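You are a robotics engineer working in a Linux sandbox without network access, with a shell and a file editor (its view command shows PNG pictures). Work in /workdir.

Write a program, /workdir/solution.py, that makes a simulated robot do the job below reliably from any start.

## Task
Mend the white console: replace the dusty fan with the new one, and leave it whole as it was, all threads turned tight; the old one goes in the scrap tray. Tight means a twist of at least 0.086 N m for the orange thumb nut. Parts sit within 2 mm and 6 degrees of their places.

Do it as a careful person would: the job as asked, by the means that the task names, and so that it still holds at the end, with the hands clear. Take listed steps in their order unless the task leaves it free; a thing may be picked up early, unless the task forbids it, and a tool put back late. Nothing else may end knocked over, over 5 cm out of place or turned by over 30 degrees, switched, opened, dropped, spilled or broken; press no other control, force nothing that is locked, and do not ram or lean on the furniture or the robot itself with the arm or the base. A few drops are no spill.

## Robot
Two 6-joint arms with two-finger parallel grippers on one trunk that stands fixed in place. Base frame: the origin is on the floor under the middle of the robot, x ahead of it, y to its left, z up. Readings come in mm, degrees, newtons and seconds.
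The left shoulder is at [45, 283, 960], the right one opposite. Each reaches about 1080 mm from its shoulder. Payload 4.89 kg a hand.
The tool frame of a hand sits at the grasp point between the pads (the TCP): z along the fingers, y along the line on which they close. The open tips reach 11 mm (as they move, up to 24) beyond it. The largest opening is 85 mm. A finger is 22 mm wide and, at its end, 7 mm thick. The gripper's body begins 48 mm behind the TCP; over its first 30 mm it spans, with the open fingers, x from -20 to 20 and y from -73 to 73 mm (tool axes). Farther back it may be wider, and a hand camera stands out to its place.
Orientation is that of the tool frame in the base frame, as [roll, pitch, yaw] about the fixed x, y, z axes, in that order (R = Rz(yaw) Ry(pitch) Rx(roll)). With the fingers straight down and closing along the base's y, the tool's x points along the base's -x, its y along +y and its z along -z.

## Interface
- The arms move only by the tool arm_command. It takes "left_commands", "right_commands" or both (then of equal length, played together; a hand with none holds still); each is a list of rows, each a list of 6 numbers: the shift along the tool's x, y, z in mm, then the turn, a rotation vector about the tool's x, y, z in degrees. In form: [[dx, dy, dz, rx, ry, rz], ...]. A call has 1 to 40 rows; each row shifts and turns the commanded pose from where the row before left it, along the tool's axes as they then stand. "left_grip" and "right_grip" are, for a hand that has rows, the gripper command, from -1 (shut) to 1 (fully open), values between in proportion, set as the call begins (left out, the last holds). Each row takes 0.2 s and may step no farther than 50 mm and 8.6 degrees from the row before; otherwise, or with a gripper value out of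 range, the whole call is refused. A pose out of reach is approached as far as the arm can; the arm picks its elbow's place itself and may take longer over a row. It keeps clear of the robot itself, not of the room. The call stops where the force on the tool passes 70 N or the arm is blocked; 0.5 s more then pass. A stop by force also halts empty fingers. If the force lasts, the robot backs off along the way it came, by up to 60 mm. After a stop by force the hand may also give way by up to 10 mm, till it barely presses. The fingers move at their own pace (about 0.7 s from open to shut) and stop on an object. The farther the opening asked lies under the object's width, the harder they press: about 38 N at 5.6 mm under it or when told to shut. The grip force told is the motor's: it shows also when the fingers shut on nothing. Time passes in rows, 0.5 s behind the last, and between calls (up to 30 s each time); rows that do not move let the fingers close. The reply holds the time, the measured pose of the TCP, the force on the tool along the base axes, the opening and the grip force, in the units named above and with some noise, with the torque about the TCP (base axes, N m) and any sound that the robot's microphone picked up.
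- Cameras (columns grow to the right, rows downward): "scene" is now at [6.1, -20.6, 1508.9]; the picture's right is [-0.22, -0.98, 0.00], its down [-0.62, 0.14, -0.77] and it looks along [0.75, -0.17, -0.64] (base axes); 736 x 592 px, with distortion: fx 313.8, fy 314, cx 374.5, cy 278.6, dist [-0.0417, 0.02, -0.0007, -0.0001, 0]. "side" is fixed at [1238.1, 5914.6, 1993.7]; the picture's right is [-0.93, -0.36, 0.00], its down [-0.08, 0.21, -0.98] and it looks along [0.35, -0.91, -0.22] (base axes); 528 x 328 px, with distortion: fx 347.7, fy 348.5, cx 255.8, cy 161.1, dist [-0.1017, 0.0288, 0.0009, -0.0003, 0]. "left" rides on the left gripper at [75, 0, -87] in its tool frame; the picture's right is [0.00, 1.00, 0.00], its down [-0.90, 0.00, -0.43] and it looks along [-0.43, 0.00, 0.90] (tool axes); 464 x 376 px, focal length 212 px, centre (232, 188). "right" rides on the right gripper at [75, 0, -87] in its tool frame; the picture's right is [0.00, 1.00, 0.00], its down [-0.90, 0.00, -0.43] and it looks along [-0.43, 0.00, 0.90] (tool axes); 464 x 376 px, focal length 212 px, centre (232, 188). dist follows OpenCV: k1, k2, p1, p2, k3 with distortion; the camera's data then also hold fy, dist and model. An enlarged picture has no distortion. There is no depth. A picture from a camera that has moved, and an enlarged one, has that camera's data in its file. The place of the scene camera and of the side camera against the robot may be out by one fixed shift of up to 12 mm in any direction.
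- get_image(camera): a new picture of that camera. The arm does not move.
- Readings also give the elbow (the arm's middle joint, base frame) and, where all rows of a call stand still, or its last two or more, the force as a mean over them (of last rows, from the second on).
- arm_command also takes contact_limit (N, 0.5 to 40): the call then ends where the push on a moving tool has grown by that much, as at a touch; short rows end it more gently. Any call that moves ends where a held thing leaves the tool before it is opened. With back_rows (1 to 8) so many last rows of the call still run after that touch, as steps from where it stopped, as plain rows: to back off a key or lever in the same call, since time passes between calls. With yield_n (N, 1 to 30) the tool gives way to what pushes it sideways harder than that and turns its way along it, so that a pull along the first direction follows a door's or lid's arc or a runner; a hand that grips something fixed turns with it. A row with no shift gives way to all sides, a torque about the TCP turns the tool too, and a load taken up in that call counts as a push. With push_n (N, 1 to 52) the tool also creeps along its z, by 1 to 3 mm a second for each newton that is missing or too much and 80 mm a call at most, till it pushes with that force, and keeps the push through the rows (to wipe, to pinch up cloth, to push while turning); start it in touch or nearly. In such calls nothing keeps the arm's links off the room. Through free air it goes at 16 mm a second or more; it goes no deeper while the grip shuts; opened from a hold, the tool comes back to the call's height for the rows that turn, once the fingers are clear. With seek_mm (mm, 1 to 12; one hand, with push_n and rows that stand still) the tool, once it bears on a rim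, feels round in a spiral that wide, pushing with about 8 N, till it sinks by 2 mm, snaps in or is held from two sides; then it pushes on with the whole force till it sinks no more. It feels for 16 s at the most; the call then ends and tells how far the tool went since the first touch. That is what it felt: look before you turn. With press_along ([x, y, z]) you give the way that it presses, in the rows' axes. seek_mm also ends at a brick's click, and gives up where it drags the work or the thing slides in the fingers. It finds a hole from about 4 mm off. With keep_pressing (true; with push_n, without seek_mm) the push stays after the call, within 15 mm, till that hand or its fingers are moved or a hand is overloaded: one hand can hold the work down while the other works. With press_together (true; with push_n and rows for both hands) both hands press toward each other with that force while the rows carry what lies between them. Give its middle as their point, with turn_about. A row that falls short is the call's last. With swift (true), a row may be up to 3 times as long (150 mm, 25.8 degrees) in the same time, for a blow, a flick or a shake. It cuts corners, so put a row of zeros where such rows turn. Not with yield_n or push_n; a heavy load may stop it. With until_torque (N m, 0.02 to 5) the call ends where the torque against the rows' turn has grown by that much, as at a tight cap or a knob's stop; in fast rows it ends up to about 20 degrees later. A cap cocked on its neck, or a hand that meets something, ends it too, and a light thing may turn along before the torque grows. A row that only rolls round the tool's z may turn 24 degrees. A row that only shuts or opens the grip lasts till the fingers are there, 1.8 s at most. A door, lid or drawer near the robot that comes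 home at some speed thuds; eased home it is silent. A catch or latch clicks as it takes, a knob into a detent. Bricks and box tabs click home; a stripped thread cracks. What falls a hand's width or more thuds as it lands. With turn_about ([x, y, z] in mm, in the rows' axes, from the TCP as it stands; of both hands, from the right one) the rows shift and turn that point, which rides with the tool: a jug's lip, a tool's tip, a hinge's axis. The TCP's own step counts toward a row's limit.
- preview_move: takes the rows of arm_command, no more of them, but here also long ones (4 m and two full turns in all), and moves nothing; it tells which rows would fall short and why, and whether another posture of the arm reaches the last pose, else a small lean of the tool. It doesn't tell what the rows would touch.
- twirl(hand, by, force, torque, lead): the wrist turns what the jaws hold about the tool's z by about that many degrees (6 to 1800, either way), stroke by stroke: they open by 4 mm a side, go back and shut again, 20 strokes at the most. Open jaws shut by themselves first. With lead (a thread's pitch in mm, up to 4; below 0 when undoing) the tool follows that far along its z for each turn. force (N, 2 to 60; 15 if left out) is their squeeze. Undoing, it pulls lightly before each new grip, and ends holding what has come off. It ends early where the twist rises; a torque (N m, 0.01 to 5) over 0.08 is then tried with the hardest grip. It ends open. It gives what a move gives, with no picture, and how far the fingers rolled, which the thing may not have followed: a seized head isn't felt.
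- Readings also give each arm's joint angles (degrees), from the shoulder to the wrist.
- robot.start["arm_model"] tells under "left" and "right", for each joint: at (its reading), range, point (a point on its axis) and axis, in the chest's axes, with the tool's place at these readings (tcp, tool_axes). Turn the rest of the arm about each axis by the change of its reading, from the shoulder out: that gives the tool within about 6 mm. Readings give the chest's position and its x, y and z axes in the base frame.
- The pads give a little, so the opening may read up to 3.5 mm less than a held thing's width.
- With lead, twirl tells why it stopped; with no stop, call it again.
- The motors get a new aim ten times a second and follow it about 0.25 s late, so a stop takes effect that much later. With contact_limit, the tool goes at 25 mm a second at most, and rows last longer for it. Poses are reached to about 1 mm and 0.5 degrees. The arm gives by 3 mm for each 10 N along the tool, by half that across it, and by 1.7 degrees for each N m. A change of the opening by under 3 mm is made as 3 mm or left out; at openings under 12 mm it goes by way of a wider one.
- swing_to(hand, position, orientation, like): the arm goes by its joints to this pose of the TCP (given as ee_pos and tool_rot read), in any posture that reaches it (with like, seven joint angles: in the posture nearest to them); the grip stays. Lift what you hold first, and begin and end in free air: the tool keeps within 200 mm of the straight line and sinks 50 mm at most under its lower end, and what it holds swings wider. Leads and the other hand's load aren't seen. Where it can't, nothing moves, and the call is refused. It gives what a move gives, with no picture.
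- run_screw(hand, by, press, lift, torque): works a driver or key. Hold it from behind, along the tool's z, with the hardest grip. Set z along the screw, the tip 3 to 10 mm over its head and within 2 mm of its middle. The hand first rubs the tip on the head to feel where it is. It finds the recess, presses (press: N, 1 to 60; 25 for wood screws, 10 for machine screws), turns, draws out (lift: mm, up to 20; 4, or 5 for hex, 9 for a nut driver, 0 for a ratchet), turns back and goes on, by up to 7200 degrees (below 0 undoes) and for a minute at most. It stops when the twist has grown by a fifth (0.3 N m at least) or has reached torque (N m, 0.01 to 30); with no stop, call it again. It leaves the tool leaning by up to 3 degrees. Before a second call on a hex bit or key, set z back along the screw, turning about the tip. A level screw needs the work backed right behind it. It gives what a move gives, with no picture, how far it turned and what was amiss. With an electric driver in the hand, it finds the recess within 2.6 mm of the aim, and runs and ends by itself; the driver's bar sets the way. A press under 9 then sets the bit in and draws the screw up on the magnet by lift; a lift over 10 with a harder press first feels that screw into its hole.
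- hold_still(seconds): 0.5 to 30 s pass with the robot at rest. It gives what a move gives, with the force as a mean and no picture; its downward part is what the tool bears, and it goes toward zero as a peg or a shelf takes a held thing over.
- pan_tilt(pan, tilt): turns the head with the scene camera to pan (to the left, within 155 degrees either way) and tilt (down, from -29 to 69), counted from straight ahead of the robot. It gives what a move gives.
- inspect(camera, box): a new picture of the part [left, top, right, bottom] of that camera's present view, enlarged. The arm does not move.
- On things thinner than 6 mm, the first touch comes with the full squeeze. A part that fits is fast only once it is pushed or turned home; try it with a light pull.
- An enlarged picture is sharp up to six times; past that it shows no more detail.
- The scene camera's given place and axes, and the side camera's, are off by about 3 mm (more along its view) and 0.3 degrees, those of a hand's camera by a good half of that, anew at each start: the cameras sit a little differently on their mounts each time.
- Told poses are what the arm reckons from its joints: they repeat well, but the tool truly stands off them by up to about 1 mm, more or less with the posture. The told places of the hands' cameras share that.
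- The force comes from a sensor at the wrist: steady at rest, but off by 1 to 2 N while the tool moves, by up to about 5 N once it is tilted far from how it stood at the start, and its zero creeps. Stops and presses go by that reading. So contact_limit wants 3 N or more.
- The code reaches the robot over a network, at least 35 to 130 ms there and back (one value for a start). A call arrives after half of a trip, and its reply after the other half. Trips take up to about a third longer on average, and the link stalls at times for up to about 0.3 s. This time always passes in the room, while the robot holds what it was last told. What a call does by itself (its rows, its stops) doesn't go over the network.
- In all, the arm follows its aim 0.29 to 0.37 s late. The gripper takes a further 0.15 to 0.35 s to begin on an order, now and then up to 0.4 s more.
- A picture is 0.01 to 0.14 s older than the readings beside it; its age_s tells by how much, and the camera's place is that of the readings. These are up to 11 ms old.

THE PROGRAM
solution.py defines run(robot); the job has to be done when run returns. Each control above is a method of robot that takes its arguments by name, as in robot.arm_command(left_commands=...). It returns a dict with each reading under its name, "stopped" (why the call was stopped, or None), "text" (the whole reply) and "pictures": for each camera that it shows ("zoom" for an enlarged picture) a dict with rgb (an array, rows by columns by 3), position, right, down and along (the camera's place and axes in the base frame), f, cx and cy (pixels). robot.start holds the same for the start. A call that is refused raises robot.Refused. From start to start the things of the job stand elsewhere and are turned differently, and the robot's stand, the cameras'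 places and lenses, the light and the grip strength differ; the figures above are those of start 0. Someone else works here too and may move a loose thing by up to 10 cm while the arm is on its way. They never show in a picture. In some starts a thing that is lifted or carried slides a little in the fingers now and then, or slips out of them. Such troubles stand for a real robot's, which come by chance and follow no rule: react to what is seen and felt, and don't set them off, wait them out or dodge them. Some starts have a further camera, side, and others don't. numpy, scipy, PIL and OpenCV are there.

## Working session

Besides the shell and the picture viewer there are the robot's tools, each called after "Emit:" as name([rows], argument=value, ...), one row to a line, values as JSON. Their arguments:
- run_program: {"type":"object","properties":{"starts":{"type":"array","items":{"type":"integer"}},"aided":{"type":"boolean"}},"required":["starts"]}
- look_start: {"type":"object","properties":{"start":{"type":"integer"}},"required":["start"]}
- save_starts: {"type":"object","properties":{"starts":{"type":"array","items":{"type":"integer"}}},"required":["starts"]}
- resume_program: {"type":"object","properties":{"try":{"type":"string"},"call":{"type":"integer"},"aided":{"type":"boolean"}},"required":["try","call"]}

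Start 0 reads:
t: 0.0
left_ee_pos: [551.9, 229.6, 1032.3]
left_tool_rot: [-180.0, 0.0, 180.0]
left_contact_force: [0.0, 0.0, 0.0]
left_ft_torque: [0.0, 0.0, 0.0]
left_width: 85.3
left_finger_force: 0.1
left_joint angles: [6.4, 4.5, 0.0, 101.7, 106.2, 90.0, 6.4]
left_elbow: [92.0, 409.0, 1384.1]
right_ee_pos: [518.4, -295.2, 1028.3]
right_tool_rot: [-179.9, 0.1, -180.0]
right_contact_force: [0.0, 0.0, 0.0]
right_ft_torque: [0.0, 0.0, 0.0]
right_width: 85.3
right_finger_force: 0.1
right_joint angles: [-1.1, -2.6, 0.0, 109.6, 107.1, 90.1, -1.1]
right_elbow: [41.1, -412.9, 1385.0]
chest position: [0.1, -0.2, 960.1]
chest axes: [[1.0, 0.0, 0.0], [0.0, 1.0, 0.0], [0.0, 0.0, 1.0]]
head pan, tilt: [-12.6, 39.8]
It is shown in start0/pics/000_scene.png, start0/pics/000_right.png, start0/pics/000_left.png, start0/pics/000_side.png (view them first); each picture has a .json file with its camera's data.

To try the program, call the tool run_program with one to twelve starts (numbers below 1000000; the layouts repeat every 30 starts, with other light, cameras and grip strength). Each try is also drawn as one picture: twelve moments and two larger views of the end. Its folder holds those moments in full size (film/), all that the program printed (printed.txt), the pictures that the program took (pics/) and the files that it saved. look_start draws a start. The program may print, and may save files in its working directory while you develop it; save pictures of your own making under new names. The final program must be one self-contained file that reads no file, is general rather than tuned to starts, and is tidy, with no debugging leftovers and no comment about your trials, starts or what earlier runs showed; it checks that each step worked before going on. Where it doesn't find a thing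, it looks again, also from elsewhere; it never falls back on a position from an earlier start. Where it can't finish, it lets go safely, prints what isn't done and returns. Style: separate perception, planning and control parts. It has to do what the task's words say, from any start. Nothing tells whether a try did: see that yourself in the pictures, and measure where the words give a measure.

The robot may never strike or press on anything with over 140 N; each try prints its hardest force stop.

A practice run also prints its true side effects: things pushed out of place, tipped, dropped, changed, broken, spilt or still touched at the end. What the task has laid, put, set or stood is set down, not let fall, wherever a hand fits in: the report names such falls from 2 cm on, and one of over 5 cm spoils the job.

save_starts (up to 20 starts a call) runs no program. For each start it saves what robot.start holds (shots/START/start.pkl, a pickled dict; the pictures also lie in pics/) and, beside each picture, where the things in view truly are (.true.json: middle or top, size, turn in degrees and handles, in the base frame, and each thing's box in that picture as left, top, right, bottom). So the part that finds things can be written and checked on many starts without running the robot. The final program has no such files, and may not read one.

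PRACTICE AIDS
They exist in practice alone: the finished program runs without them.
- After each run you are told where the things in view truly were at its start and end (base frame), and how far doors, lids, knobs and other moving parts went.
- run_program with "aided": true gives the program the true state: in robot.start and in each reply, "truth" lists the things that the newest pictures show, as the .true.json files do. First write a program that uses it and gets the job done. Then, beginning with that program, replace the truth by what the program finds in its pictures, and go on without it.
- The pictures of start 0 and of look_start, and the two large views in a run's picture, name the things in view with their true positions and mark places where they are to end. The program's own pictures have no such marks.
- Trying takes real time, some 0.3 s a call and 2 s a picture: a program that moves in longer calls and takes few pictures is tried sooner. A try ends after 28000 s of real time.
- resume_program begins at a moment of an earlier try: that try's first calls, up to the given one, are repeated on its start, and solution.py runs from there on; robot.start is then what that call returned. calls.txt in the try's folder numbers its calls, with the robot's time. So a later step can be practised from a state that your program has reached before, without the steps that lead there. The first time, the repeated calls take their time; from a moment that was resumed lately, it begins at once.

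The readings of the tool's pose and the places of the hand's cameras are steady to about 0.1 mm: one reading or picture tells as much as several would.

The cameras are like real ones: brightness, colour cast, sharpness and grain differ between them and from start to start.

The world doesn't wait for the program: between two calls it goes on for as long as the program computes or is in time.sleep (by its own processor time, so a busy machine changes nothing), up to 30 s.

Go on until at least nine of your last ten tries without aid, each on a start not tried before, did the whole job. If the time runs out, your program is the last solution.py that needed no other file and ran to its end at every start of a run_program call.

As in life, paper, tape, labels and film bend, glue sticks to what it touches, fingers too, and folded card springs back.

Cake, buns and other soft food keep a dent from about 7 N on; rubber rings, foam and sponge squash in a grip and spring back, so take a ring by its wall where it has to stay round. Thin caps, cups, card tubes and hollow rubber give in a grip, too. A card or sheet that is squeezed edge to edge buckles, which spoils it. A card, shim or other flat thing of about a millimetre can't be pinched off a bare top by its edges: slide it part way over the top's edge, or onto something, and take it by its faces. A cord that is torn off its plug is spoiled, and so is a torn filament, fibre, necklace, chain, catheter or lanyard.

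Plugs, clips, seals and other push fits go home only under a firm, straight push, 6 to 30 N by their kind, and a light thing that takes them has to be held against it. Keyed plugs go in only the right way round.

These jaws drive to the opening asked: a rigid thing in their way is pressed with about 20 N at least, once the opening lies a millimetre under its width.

```bash
cd /workdir; ls -laR . | head -60; cat start0/pics/*.json; nproc; free -g; python3 -V
```

```text
.:
total 16
drwxr-xr-x  4 agent agent 4096 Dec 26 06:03 .
drwxr-xr-x 22 root  root  4096 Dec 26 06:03 ..
drwxr-xr-x  2 agent agent 4096 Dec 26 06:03 pics
drwxr-xr-x  3 agent agent 4096 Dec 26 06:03 start0

./pics:
total 8
drwxr-xr-x 2 agent agent 4096 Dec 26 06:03 .
drwxr-xr-x 4 agent agent 4096 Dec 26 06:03 ..

./start0:
total 12
drwxr-xr-x 3 agent agent 4096 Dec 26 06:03 .
drwxr-xr-x 4 agent agent 4096 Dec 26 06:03 ..
drwxr-xr-x 2 agent agent 4096 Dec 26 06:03 pics

./start0/pics:
total 1440
drwxr-xr-x 2 agent agent   4096 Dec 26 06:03 .
drwxr-xr-x 3 agent agent   4096 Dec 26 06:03 ..
-rw-r--r-- 1 agent agent    194 Jan  1  1970 000_left.json
-rw-r--r-- 1 agent agent 270040 Jan  1  1970 000_left.png
-rw-r--r-- 1 agent agent    189 Jan  1  1970 000_right.json
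-rw-r--r-- 1 agent agent 234582 Jan  1  1970 000_right.png
-rw-r--r-- 1 agent agent    273 Jan  1  1970 000_scene.json
-rw-r--r-- 1 agent agent 674361 Jan  1  1970 000_scene.png
-rw-r--r-- 1 agent agent    276 Jan  1  1970 000_side.json
-rw-r--r-- 1 agent agent 264498 Jan  1  1970 000_side.png
{"position": [476.7, 230.0, 1120.1], "right": [0.0014, 1.0, -0.001], "down": [0.9023, -0.0008, 0.4311], "along": [0.4311, -0.0015, -0.9023], "f": 211.8, "cx": 232.0, "cy": 188.0, "age_s": 0.083}{"position": [443.2, -295.1, 1115.7], "right": [0.0009, 1.0, -0.002], "down": [0.902, 0.0, 0.4318], "along": [0.4318, -0.0023, -0.902], "f": 211.8, "cx": 232.0, "cy": 188.0, "age_s": 0.093}{"position": [6.1, -20.6, 1508.9], "right": [-0.2182, -0.9759, 0.0], "down": [-0.6245, 0.1396, -0.7684], "along": [0.7499, -0.1677, -0.6399], "f": 313.8, "cx": 374.5, "cy": 278.6, "fy": 314.0, "dist": [-0.0417, 0.02, -0.0007, -0.0001, 0], "model": "radial", "age_s": 0.078}{"position": [1238.1, 5914.6, 1993.7], "right": [-0.9321, -0.3621, 0.0], "down": [-0.0803, 0.2066, -0.9751], "along": [0.3531, -0.909, -0.2217], "f": 347.7, "cx": 255.8, "cy": 161.1, "fy": 348.5, "dist": [-0.1017, 0.0288, 0.0009, -0.0003, 0], "model": "radial", "age_s": 0.07}2
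               total        used        free      shared  buff/cache   available
Mem:               3           0           3           0           0           3
Swap:              0           0           0
Python 3.13.15
```

View /workdir/start0/pics/000_scene.png

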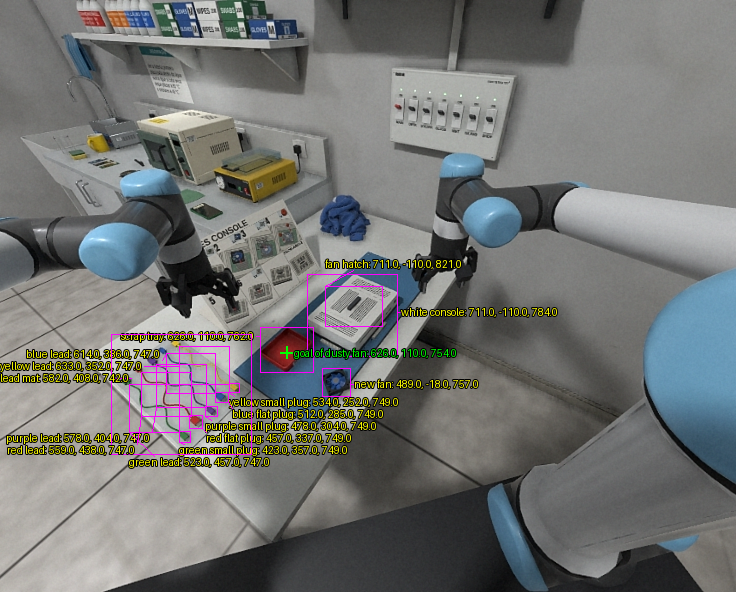

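View /workdir/start0/pics/000_right.png

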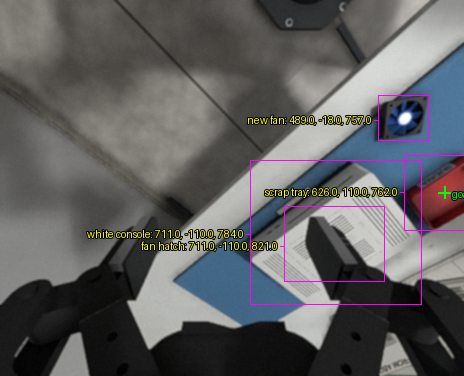

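View /workdir/start0/pics/000_left.png

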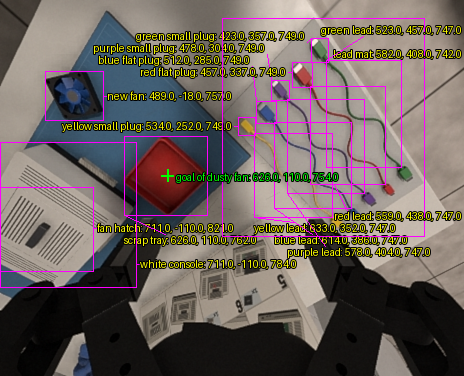

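View /workdir/start0/pics/000_side.png

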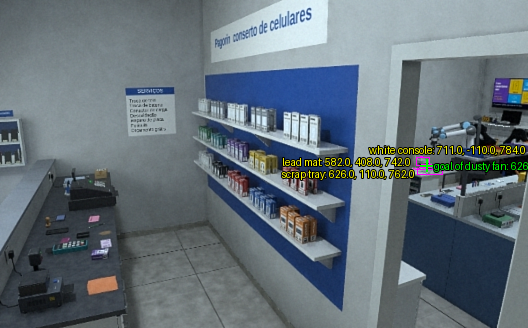

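Emit:
save_starts(starts=[0,1,2,3,4,5,6,7,8,9,10,11,12,13,14,15,16,17,18,19])

```text
shots/0: start.pkl, pics/000_scene.true.json, pics/000_right.true.json, pics/000_left.true.json, pics/000_side.true.json
shots/1: start.pkl, pics/000_scene.true.json, pics/000_right.true.json, pics/000_left.true.json, pics/000_side.true.json
shots/2: start.pkl, pics/000_scene.true.json, pics/000_right.true.json, pics/000_left.true.json, pics/000_side.true.json
shots/3: start.pkl, pics/000_scene.true.json, pics/000_right.true.json, pics/000_left.true.json, pics/000_side.true.json
shots/4: start.pkl, pics/000_scene.true.json, pics/000_right.true.json, pics/000_left.true.json, pics/000_side.true.json
shots/5: start.pkl, pics/000_scene.true.json, pics/000_right.true.json, pics/000_left.true.json, pics/000_side.true.json
shots/6: start.pkl, pics/000_scene.true.json, pics/000_right.true.json, pics/000_left.true.json, pics/000_side.true.json
shots/7: start.pkl, pics/000_scene.true.json, pics/000_right.true.json, pics/000_left.true.json, pics/000_side.true.json
shots/8: start.pkl, pics/000_scene.true.json, pics/000_right.true.json, pics/000_left.true.json, pics/000_side.true.json
shots/9: start.pkl, pics/000_scene.true.json, pics/000_right.true.json, pics/000_left.true.json, pics/000_side.true.json
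shots/10: start.pkl, pics/000_scene.true.json, pics/000_right.true.json, pics/000_left.true.json, pics/000_side.true.json
shots/11: start.pkl, pics/000_scene.true.json, pics/000_right.true.json, pics/000_left.true.json, pics/000_side.true.json
shots/12: start.pkl, pics/000_scene.true.json, pics/000_right.true.json, pics/000_left.true.json, pics/000_side.true.json
shots/13: start.pkl, pics/000_scene.true.json, pics/000_right.true.json, pics/000_left.true.json, pics/000_side.true.json
shots/14: start.pkl, pics/000_scene.true.json, pics/000_right.true.json, pics/000_left.true.json, pics/000_side.true.json
shots/15: start.pkl, pics/000_scene.true.json, pics/000_right.true.json, pics/000_left.true.json, pics/000_side.true.json
shots/16: start.pkl, pics/000_scene.true.json, pics/000_right.true.json, pics/000_left.true.json, pics/000_side.true.json
shots/17: start.pkl, pics/000_scene.true.json, pics/000_right.true.json, pics/000_left.true.json, pics/000_side.true.json
shots/18: start.pkl, pics/000_scene.true.json, pics/000_right.true.json, pics/000_left.true.json, pics/000_side.true.json
shots/19: start.pkl, pics/000_scene.true.json, pics/000_right.true.json, pics/000_left.true.json, pics/000_side.true.json
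```

Emit:
save_starts(starts=[20,21,22,23,24,25,26,27,28,29])

```text
shots/20: start.pkl, pics/000_scene.true.json, pics/000_right.true.json, pics/000_left.true.json, pics/000_side.true.json
shots/21: start.pkl, pics/000_scene.true.json, pics/000_right.true.json, pics/000_left.true.json, pics/000_side.true.json
shots/22: start.pkl, pics/000_scene.true.json, pics/000_right.true.json, pics/000_left.true.json, pics/000_side.true.json
shots/23: start.pkl, pics/000_scene.true.json, pics/000_right.true.json, pics/000_left.true.json, pics/000_side.true.json
shots/24: start.pkl, pics/000_scene.true.json, pics/000_right.true.json, pics/000_left.true.json, pics/000_side.true.json
shots/25: start.pkl, pics/000_scene.true.json, pics/000_right.true.json, pics/000_left.true.json, pics/000_side.true.json
shots/26: start.pkl, pics/000_scene.true.json, pics/000_right.true.json, pics/000_left.true.json
shots/27: start.pkl, pics/000_scene.true.json, pics/000_right.true.json, pics/000_left.true.json, pics/000_side.true.json
shots/28: start.pkl, pics/000_scene.true.json, pics/000_right.true.json, pics/000_left.true.json
shots/29: start.pkl, pics/000_scene.true.json, pics/000_right.true.json, pics/000_left.true.json, pics/000_side.true.json
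```

```bash
cd /workdir; ls shots/0 shots/0/pics; cat shots/0/pics/000_scene.true.json; python3 -c "
import pickle
d=pickle.load(open('shots/0/start.pkl','rb'))
for k,v in d.items():
    if k=='pictures':
        for c,p in v.items(): print(c,{a:(b if a!='rgb' else b.shape) for a,b in p.items()})
    else: print(k,repr(v))
"
```

```text
shots/0:
pics
start.pkl

shots/0/pics:
000_left.json
000_left.png
000_left.true.json
000_right.json
000_right.png
000_right.true.json
000_scene.json
000_scene.png
000_scene.true.json
000_side.json
000_side.png
000_side.true.json
{"time_s": 0.0, "things": [{"name": "new fan", "centre": [489.0, -18.0, 757.0], "size": [60.0, 60.0, 15.0], "yaw": -169.0, "tilt": 0, "foot_top_z": [750.0, 765.0], "box": [322, 368, 350, 396]}, {"name": "fan hatch", "centre": [711.0, -110.0, 821.0], "size": [130.0, 130.0, 18.0], "yaw": -45.0, "tilt": 0, "foot_top_z": [812.0, 830.0], "box": [325, 286, 382, 326]}, {"name": "scrap", "top": [626.0, 110.0, 754.0], "size": [109.0, 99.0], "yaw": -45.0}, {"name": "yellow small plug", "centre": [534.0, 252.0, 749.0], "size": [12.0, 8.0, 28.0], "yaw": 135.0, "tilt": 90, "foot_top_z": [745.0, 752.0], "box": [229, 383, 239, 392]}, {"name": "blue flat plug", "centre": [512.0, 285.0, 749.0], "size": [16.0, 8.0, 33.0], "yaw": 135.0, "tilt": 90, "foot_top_z": [745.0, 753.0], "box": [215, 392, 228, 402]}, {"name": "purple small plug", "centre": [478.0, 304.0, 749.0], "size": [12.0, 8.0, 28.0], "yaw": 135.0, "tilt": 90, "foot_top_z": [745.0, 752.0], "box": [205, 406, 217, 416]}, {"name": "scrap tray", "centre": [626.0, 110.0, 762.0], "size": [115.0, 105.0, 25.0], "yaw": -45.0, "tilt": 0, "foot_top_z": [750.0, 775.0], "box": [260, 327, 313, 372]}, {"name": "red flat plug", "centre": [457.0, 337.0, 749.0], "size": [16.0, 8.0, 33.0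], "yaw": 135.0, "tilt": 90, "foot_top_z": [745.0, 753.0], "box": [189, 415, 202, 428]}, {"name": "yellow lead", "centre": [633.0, 352.0, 747.0], "corners": [[548.0, 267.0, 749.0], [548.0, 267.0, 749.0], [719.0, 438.0, 749.0], [719.0, 438.0, 749.0]], "top_z": 749.0, "box": [179, 346, 229, 384]}, {"name": "blue lead", "centre": [614.0, 386.0, 747.0], "corners": [[528.0, 301.0, 749.0], [699.0, 472.0, 749.0], [699.0, 472.0, 749.0], [528.0, 301.0, 749.0]], "top_z": 749.0, "box": [166, 353, 215, 393]}, {"name": "purple lead", "centre": [578.0, 404.0, 747.0], "corners": [[492.0, 318.0, 749.0], [492.0, 318.0, 749.0], [663.0, 489.0, 749.0], [663.0, 489.0, 749.0]], "top_z": 749.0, "box": [156, 364, 206, 407]}, {"name": "green small plug", "centre": [423.0, 357.0, 749.0], "size": [12.0, 8.0, 28.0], "yaw": 135.0, "tilt": 90, "foot_top_z": [745.0, 752.0], "box": [179, 431, 190, 442]}, {"name": "lead mat", "centre": [582.0, 408.0, 742.0], "size": [190.0, 366.0, 5.0], "yaw": -45.0, "tilt": 0, "foot_top_z": [740.0, 745.0], "box": [111, 334, 251, 454]}, {"name": "red lead", "centre": [559.0, 438.0, 747.0], "corners": [[473.0, 353.0, 749.0], [644.0, 524.0, 749.0], [644.0, 524.0, 749.0], [473.0, 353.0, 749.0]], "top_z": 749.0, "box": [141, 372, 191, 416]}, {"name": "white console", "centre": [711.0, -110.0, 784.0], "size": [250.0, 180.0, 68.0], "yaw": -45.0, "tilt": 0, "foot_top_z": [750.0, 818.0], "box": [307, 274, 397, 356]}, {"name": "green lead", "centre": [523.0, 457.0, 747.0], "corners": [[438.0, 371.0, 749.0], [438.0, 371.0, 749.0], [609.0, 542.0, 749.0], [609.0, 542.0, 749.0]], "top_z": 749.0, "box": [129, 384, 179, 432]}]}stopped None
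text 't: 0.0\nleft_ee_pos: [551.9, 229.6, 1032.3]\nleft_tool_rot: [-180.0, 0.0, 180.0]\nleft_contact_force: [0.0, 0.0, 0.0]\nleft_ft_torque: [0.0, 0.0, 0.0]\nleft_width: 85.3\nleft_finger_force: 0.1\nleft_joint angles: [6.4, 4.5, 0.0, 101.7, 106.2, 90.0, 6.4]\nleft_elbow: [92.0, 409.0, 1384.1]\nright_ee_pos: [518.4, -295.2, 1028.3]\nright_tool_rot: [-179.9, 0.1, -180.0]\nright_contact_force: [0.0, 0.0, 0.0]\nright_ft_torque: [0.0, 0.0, 0.0]\nright_width: 85.3\nright_finger_force: 0.1\nright_joint angles: [-1.1, -2.6, 0.0, 109.6, 107.1, 90.1, -1.1]\nright_elbow: [41.1, -412.9, 1385.0]\nchest position: [0.1, -0.2, 960.1]\nchest axes: [[1.0, 0.0, 0.0], [0.0, 1.0, 0.0], [0.0, 0.0, 1.0]]\nhead pan, tilt: [-12.6, 39.8]'
t 0.0
left_ee_pos [551.9, 229.6, 1032.3]
left_tool_rot [-180.0, 0.0, 180.0]
left_contact_force [0.0, 0.0, 0.0]
left_ft_torque [0.0, 0.0, 0.0]
left_width 85.3
left_finger_force 0.1
left_joint angles [6.4, 4.5, 0.0, 101.7, 106.2, 90.0, 6.4]
left_elbow [92.0, 409.0, 1384.1]
right_ee_pos [518.4, -295.2, 1028.3]
right_tool_rot [-179.9, 0.1, -180.0]
right_contact_force [0.0, 0.0, 0.0]
right_ft_torque [0.0, 0.0, 0.0]
right_width 85.3
right_finger_force 0.1
right_joint angles [-1.1, -2.6, 0.0, 109.6, 107.1, 90.1, -1.1]
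right_elbow [41.1, -412.9, 1385.0]
chest position [0.1, -0.2, 960.1]
chest axes [[1.0, 0.0, 0.0], [0.0, 1.0, 0.0], [0.0, 0.0, 1.0]]
head pan, tilt [-12.6, 39.8]
scene {'position': array([   6.1,  -20.6, 1508.9]), 'right': array([-0.2182, -0.9759,  0.    ]), 'down': array([-0.6245,  0.1396, -0.7684]), 'along': array([ 0.7499, -0.1677, -0.6399]), 'f': 313.8, 'cx': 374.5, 'cy': 278.6, 'fy': 314.0, 'dist': array([-0.0417,  0.02  , -0.0007, -0.0001,  0.    ]), 'model': 'radial', 'age_s': 0.078, 'rgb': (592, 736, 3)}
right {'position': array([ 443.2, -295.1, 1115.7]), 'right': array([ 9.e-04,  1.e+00, -2.e-03]), 'down': array([0.902 , 0.    , 0.4318]), 'along': array([ 0.4318, -0.0023, -0.902 ]), 'f': 211.8, 'cx': 232.0, 'cy': 188.0, 'age_s': 0.093, 'rgb': (376, 464, 3)}
left {'position': array([ 476.7,  230. , 1120.1]), 'right': array([ 0.0014,  1.    , -0.001 ]), 'down': array([ 9.023e-01, -8.000e-04,  4.311e-01]), 'along': array([ 0.4311, -0.0015, -0.9023]), 'f': 211.8, 'cx': 232.0, 'cy': 188.0, 'age_s': 0.083, 'rgb': (376, 464, 3)}
side {'position': array([1238.1, 5914.6, 1993.7]), 'right': array([-0.9321, -0.3621,  0.    ]), 'down': array([-0.0803,  0.2066, -0.9751]), 'along': array([ 0.3531, -0.909 , -0.2217]), 'f': 347.7, 'cx': 255.8, 'cy': 161.1, 'fy': 348.5, 'dist': array([-0.1017,  0.0288,  0.0009, -0.0003,  0.    ]), 'model': 'radial', 'age_s': 0.07, 'rgb': (328, 528, 3)}
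arm_model {'left': {'at': [6.43, 4.51, 0.0, 101.69, 106.23, 89.99, 6.41], 'range': [[-170.0, 170.0], [-95.0, 112.0], [0.0, 0.0], [2.0, 164.0], [-66.0, 273.0], [-170.0, 170.0], [-175.0, 175.0]], 'point': [[60.0, 420.0, 0.0], [44.6, 282.9, 0.0], [44.6, 282.9, 0.0], [92.4, 409.3, 423.7], [466.5, 367.2, 314.3], [452.3, 241.0, 314.3], [551.7, 229.7, 214.4]], 'axis': [[0.0, 0.0, -1.0], [0.1119, 0.9937, 0.0], [0.0, 0.0, 0.0], [0.1119, 0.9937, 0.0], [-0.1119, -0.9937, 0.0], [0.9937, -0.1119, 0.0007], [-0.0006, 0.0003, 1.0]], 'slides': [False, False, False, False, False, False, False], 'tcp': [551.8, 229.7, 72.4], 'tool_axes': [[-1.0, 0.0003, -0.0006], [0.0003, 1.0, -0.0003], [0.0006, -0.0003, -1.0]]}, 'right': {'at': [-1.11, -2.64, 0.0, 109.62, 107.07, 90.07, -1.13], 'range': [[-170.0, 170.0], [-95.0, 112.0], [0.0, 0.0], [2.0, 164.0], [-66.0, 273.0], [-170.0, 170.0], [-175.0, 175.0]], 'point': [[60.0, -420.0, 0.0], [62.7, -282.0, 0.0], [62.7, -282.0, 0.0], [40.6, -412.6, 424.5], [415.4, -419.9, 310.1], [417.9, -292.9, 310.1], [518.0, -295.0, 210.2]], 'axis': [[0.0, 0.0, 1.0], [0.0194, 0.9998, 0.0], [0.0, 0.0, 0.0], [0.0194, 0.9998, 0.0], [-0.0194, -0.9998, 0.0], [-0.9998, 0.0194, -0.0016], [0.0016, -0.0012, -1.0]], 'slides': [False, False, False, False, False, False, False], 'tcp': [518.3, -295.2, 68.2], 'tool_axes': [[-1.0, -0.0004, -0.0016], [-0.0004, 1.0, -0.0012], [0.0016, -0.0012, -1.0]]}}
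```

```bash
cd /workdir; cat > /tmp/summ.py <<'E'
import json,pickle,glob
for s in range(30):
    d=pickle.load(open(f'shots/{s}/start.pkl','rb'))
    T={}
    for f in glob.glob(f'shots/{s}/pics/*.true.json'):
        for t in json.load(open(f))['things']: T[t['name']]=t
    print('==',s,'L',d['left_ee_pos'],'R',d['right_ee_pos'],'chest',d['chest position'],d['head pan, tilt'],d['pictures']['scene']['rgb'].shape,d['pictures']['left']['rgb'].shape,d['pictures']['left']['f'])
    oth=[]
    for n,t in T.items():
        if any(k in n for k in ('fan','console','scrap tray','nut')): print('   ',n,t.get('centre'),t.get('size'),t.get('yaw'),t.get('foot_top_z'), {k:v for k,v in t.items() if k not in ('name','centre','size','yaw','foot_top_z','box','tilt')})
        else: oth.append(n)
    print('    others:',oth)
E
python3 /tmp/summ.py
```

```text
== 0 L [551.9, 229.6, 1032.3] R [518.4, -295.2, 1028.3] chest [0.1, -0.2, 960.1] [-12.6, 39.8] (592, 736, 3) (376, 464, 3) 211.8
    new fan [489.0, -18.0, 757.0] [60.0, 60.0, 15.0] -169.0 [750.0, 765.0] {}
    fan hatch [711.0, -110.0, 821.0] [130.0, 130.0, 18.0] -45.0 [812.0, 830.0] {}
    scrap tray [626.0, 110.0, 762.0] [115.0, 105.0, 25.0] -45.0 [750.0, 775.0] {}
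    white console [711.0, -110.0, 784.0] [250.0, 180.0, 68.0] -45.0 [750.0, 818.0] {}
    others: ['scrap', 'yellow small plug', 'blue flat plug', 'purple small plug', 'red flat plug', 'yellow lead', 'blue lead', 'purple lead', 'green small plug', 'lead mat', 'red lead', 'green lead']
== 1 L [507.6, 237.7, 1111.0] R [602.8, -173.9, 1043.4] chest [0.0, -0.1, 960.1] [0.5, 48.1] (592, 736, 3) (376, 464, 3) 211.8
    new fan [520.0, 100.0, 757.0] [60.0, 60.0, 15.0] -12.0 [750.0, 765.0] {}
    fan hatch [781.0, -39.0, 821.0] [130.0, 130.0, 18.0] -45.0 [812.0, 830.0] {}
    white console [781.0, -39.0, 784.0] [250.0, 180.0, 68.0] -45.0 [750.0, 818.0] {}
    console work board [803.0, -18.0, 749.0] [700.0, 300.0, 19.0] -45.0 [740.0, 759.0] {}
    scrap tray [697.0, 180.0, 762.0] [115.0, 105.0, 25.0] -45.0 [750.0, 775.0] {}
    others: ['scrap', 'yellow small plug', 'blue flat plug', 'purple small plug', 'red flat plug', 'green small plug']
== 2 L [623.8, 248.4, 1032.8] R [536.5, -162.0, 1084.8] chest [0.1, 0.1, 960.1] [4.7, 47.9] (592, 736, 3) (376, 464, 3) 211.8
    new fan [522.0, 91.0, 757.0] [60.0, 60.0, 15.0] -133.0 [750.0, 765.0] {}
    fan hatch [781.0, -39.0, 821.0] [130.0, 130.0, 18.0] -45.0 [812.0, 830.0] {}
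    scrap tray [697.0, 180.0, 762.0] [115.0, 105.0, 25.0] -45.0 [750.0, 775.0] {}
    white console [781.0, -39.0, 784.0] [250.0, 180.0, 68.0] -45.0 [750.0, 818.0] {}
    others: ['scrap', 'yellow small plug', 'blue flat plug', 'purple small plug', 'red flat plug', 'yellow lead', 'blue lead', 'green small plug', 'purple lead', 'lead mat', 'red lead', 'green lead']
== 3 L [574.2, 181.3, 1070.5] R [630.0, -405.5, 1029.0] chest [0.1, 0.2, 960.0] [-5.0, 50.2] (592, 736, 3) (376, 464, 3) 211.8
    new fan [555.0, -146.0, 755.0] [60.0, 60.0, 15.0] 99.0 [740.0, 770.0] {}
    fan hatch [781.0, -180.0, 821.0] [130.0, 130.0, 18.0] -45.0 [812.0, 830.0] {}
    scrap tray [697.0, 39.0, 762.0] [115.0, 105.0, 25.0] -45.0 [750.0, 775.0] {}
    white console [781.0, -180.0, 784.0] [250.0, 180.0, 68.0] -45.0 [750.0, 818.0] {}
    others: ['scrap', 'blue flat plug', 'yellow small plug', 'purple small plug', 'red flat plug', 'green small plug', 'yellow lead', 'purple lead', 'blue lead', 'lead mat', 'red lead', 'green lead']
== 4 L [674.5, 285.6, 1074.1] R [488.4, -274.3, 1119.6] chest [0.3, -0.1, 959.8] [-11.0, 34.7] (592, 736, 3) (376, 464, 3) 211.8
    new fan [613.0, 47.0, 757.0] [60.0, 60.0, 15.0] 82.0 [750.0, 765.0] {}
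    fan hatch [852.0, -110.0, 821.0] [130.0, 130.0, 18.0] -45.0 [812.0, 830.0] {}
    scrap tray [767.0, 110.0, 762.0] [115.0, 105.0, 25.0] -45.0 [750.0, 775.0] {}
    others: ['scrap', 'blue flat plug', 'yellow small plug', 'purple small plug', 'red flat plug', 'yellow lead', 'purple lead', 'green small plug', 'blue lead', 'lead mat', 'red lead', 'green lead', 'yellow flat plug']
== 5 L [469.5, -68.0, 1069.3] R [514.3, -552.2, 1093.6] chest [-0.0, 0.1, 960.0] [-38.9, 54.6] (592, 736, 3) (376, 464, 3) 211.8
    new fan [354.0, -213.0, 757.0] [60.0, 60.0, 15.0] -120.0 [750.0, 765.0] {}
    fan hatch [425.0, -480.0, 821.0] [130.0, 130.0, 18.0] -90.0 [812.0, 830.0] {}
    white console [425.0, -480.0, 784.0] [250.0, 180.0, 68.0] -90.0 [750.0, 818.0] {}
    console work board [455.0, -480.0, 749.0] [700.0, 300.0, 19.0] -90.0 [740.0, 759.0] {}
    scrap tray [520.0, -265.0, 762.0] [115.0, 105.0, 25.0] -90.0 [750.0, 775.0] {}
    console leaflet [782.0, -436.0, 873.0] [420.0, 193.0, 265.0] -96.0 [740.0, 1005.0] {}
    others: ['scrap', 'yellow small plug', 'blue flat plug', 'purple small plug', 'red flat plug', 'green small plug', 'purple lead', 'yellow lead', 'blue lead', 'lead mat']
== 6 L [501.2, 251.6, 1096.0] R [651.5, -196.7, 1062.2] chest [-0.0, 0.2, 960.0] [6.7, 50.0] (592, 736, 3) (376, 464, 3) 211.8
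    new fan [506.0, 42.0, 757.0] [60.0, 60.0, 15.0] 168.0 [750.0, 765.0] {}
    fan hatch [711.0, -39.0, 821.0] [130.0, 130.0, 18.0] -45.0 [812.0, 830.0] {}
    white console [711.0, -39.0, 784.0] [250.0, 180.0, 68.0] -45.0 [750.0, 818.0] {}
    scrap tray [626.0, 180.0, 762.0] [115.0, 105.0, 25.0] -45.0 [750.0, 775.0] {}
    console work board [732.0, -18.0, 749.0] [700.0, 300.0, 19.0] -45.0 [740.0, 759.0] {}
    others: ['scrap', 'yellow small plug', 'blue flat plug', 'purple small plug', 'red flat plug', 'green small plug', 'yellow lead', 'blue lead', 'purple lead', 'lead mat', 'red lead']
== 7 L [618.1, 323.7, 1033.6] R [657.5, -259.1, 1039.7] chest [0.1, 0.2, 959.8] [1.6, 47.8] (592, 736, 3) (376, 464, 3) 211.8
    new fan [548.0, 128.0, 757.0] [60.0, 60.0, 15.0] 46.0 [750.0, 765.0] {}
    fan hatch [817.0, -4.0, 821.0] [130.0, 130.0, 18.0] -45.0 [812.0, 830.0] {}
    scrap tray [732.0, 216.0, 762.0] [115.0, 105.0, 25.0] -45.0 [750.0, 775.0] {}
    white console [817.0, -4.0, 784.0] [250.0, 180.0, 68.0] -45.0 [750.0, 818.0] {}
    others: ['scrap', 'yellow small plug', 'blue flat plug', 'purple small plug', 'red flat plug', 'green small plug', 'yellow lead', 'blue lead', 'purple lead', 'lead mat', 'red lead', 'green lead']
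== 8 L [534.2, 168.7, 1071.3] R [495.6, -260.9, 1117.3] chest [-0.1, 0.1, 960.0] [3.4, 36.8] (592, 736, 3) (376, 464, 3) 211.8
    new fan [636.0, -23.0, 757.0] [60.0, 60.0, 15.0] -161.0 [750.0, 765.0] {}
    fan hatch [852.0, -110.0, 821.0] [130.0, 130.0, 18.0] -45.0 [812.0, 830.0] {}
    scrap tray [708.0, 88.0, 762.0] [115.0, 105.0, 25.0] 164.0 [750.0, 775.0] {}
    others: ['scrap', 'purple small plug', 'yellow small plug', 'blue flat plug', 'red flat plug', 'green small plug', 'purple lead', 'yellow lead', 'lead mat', 'blue lead']
== 9 L [527.7, 188.6, 1051.8] R [683.0, -369.3, 1013.8] chest [0.1, -0.0, 959.8] [-11.0, 39.8] (592, 736, 3) (376, 464, 3) 211.8
    new fan [514.0, 4.0, 757.0] [60.0, 60.0, 15.0] 22.0 [750.0, 765.0] {}
    fan hatch [746.0, -74.0, 821.0] [130.0, 130.0, 18.0] -45.0 [812.0, 830.0] {}
    scrap tray [661.0, 145.0, 762.0] [115.0, 105.0, 25.0] -45.0 [750.0, 775.0] {}
    white console [746.0, -74.0, 784.0] [250.0, 180.0, 68.0] -45.0 [750.0, 818.0] {}
    console work board [767.0, -53.0, 749.0] [700.0, 300.0, 19.0] -45.0 [740.0, 759.0] {}
    others: ['scrap', 'yellow small plug', 'blue flat plug', 'purple small plug', 'red flat plug', 'green small plug', 'yellow lead', 'blue lead', 'purple lead', 'lead mat', 'red lead']
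== 10 L [612.1, 306.9, 1107.6] R [522.1, -204.2, 1016.2] chest [0.1, -0.1, 959.8] [5.7, 48.5] (592, 736, 3) (376, 464, 3) 211.8
    new fan [509.0, 61.0, 757.0] [60.0, 60.0, 15.0] 16.0 [740.0, 774.0] {}
    fan hatch [746.0, -4.0, 821.0] [130.0, 130.0, 18.0] -45.0 [812.0, 830.0] {}
    scrap tray [661.0, 216.0, 762.0] [115.0, 105.0, 25.0] -45.0 [750.0, 775.0] {}
    white console [746.0, -4.0, 784.0] [250.0, 180.0, 68.0] -45.0 [750.0, 818.0] {}
    console work board [767.0, 18.0, 749.0] [700.0, 300.0, 19.0] -45.0 [740.0, 759.0] {}
    others: ['scrap', 'yellow small plug', 'blue flat plug', 'purple small plug', 'yellow lead', 'red flat plug', 'blue lead', 'purple lead', 'lead mat', 'green small plug', 'red lead']
== 11 L [606.7, 343.2, 1070.9] R [551.0, -103.5, 1092.0] chest [-0.1, 0.2, 959.9] [15.6, 48.5] (592, 736, 3) (376, 464, 3) 211.8
    new fan [550.0, 141.0, 757.0] [60.0, 60.0, 15.0] -13.0 [750.0, 765.0] {}
    fan hatch [746.0, 67.0, 821.0] [130.0, 130.0, 18.0] -45.0 [812.0, 830.0] {}
    scrap tray [661.0, 286.0, 762.0] [115.0, 105.0, 25.0] -45.0 [750.0, 775.0] {}
    console leaflet [925.0, 408.0, 873.0] [420.0, 193.0, 265.0] -36.0 [740.0, 1005.0] {}
    white console [746.0, 67.0, 784.0] [250.0, 180.0, 68.0] -45.0 [750.0, 818.0] {}
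    others: ['scrap', 'yellow small plug', 'blue flat plug', 'purple small plug', 'yellow lead', 'red flat plug', 'blue lead', 'purple lead', 'green small plug', 'lead mat', 'red lead']
== 12 L [543.1, 262.7, 1107.9] R [528.9, -185.1, 1118.0] chest [-0.2, -0.1, 960.0] [7.4, 46.5] (592, 736, 3) (376, 464, 3) 211.8
    new fan [612.0, 101.0, 757.0] [60.0, 60.0, 15.0] 15.0 [750.0, 765.0] {}
    fan hatch [852.0, -39.0, 821.0] [130.0, 130.0, 18.0] -45.0 [812.0, 830.0] {}
    scrap tray [767.0, 180.0, 762.0] [115.0, 105.0, 25.0] -45.0 [750.0, 775.0] {}
    others: ['scrap', 'purple small plug', 'blue flat plug', 'yellow small plug', 'red flat plug', 'green small plug']Traceback (most recent call last):
  File "/tmp/summ.py", line 7, in <module>
    print('==',s,'L',d['left_ee_pos'],'R',d['right_ee_pos'],'chest',d['chest position'],d['head pan, tilt'],d['pictures']['scene']['rgb'].shape,d['pictures']['left']['rgb'].shape,d['pictures']['left']['f'])
                                                                                        ~^^^^^^^^^^^^^^^^^^
KeyError: 'head pan, tilt'
```

```bash
cd /workdir; mkdir -p dev; cat > dev/mont.py <<'E'
import sys,cv2,numpy as np
def mont(ims,cols,w,out,labels=None):
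    res=[]
    h=None
    for i,im in enumerate(ims):
        if isinstance(im,str): im=cv2.imread(im)
        if h is None: h=int(im.shape[0]*w/im.shape[1])
        s=min(w/im.shape[1],h/im.shape[0])
        r=cv2.resize(im,None,fx=s,fy=s,interpolation=cv2.INTER_AREA if s<1 else cv2.INTER_CUBIC)
        c=np.zeros((h,w,3),np.uint8); c[:min(h,r.shape[0]),:min(w,r.shape[1])]=r[:h,:w]
        if labels: cv2.putText(c,str(labels[i]),(4,18),0,0.55,(0,255,255),2)
        res.append(c)
    while len(res)%cols: res.append(np.zeros((h,w,3),np.uint8))
    cv2.imwrite(out,np.vstack([np.hstack(res[i:i+cols]) for i in range(0,len(res),cols)]))
if __name__=='__main__':
    out,cols,w=sys.argv[1],int(sys.argv[2]),int(sys.argv[3])
    mont(sys.argv[4:],cols,w,out,[p.split('/')[-1][:-4] for p in sys.argv[4:]])
E
python3 -c "
import sys; sys.path.insert(0,'dev')
from mont import mont
for k in range(3):
    r=range(k*12,min(30,k*12+12))
    mont([f'shots/{s}/pics/000_scene.png' for s in r],4,500,f'dev/scenes{k}.png',list(r))
"
```

```text
(no output)
```

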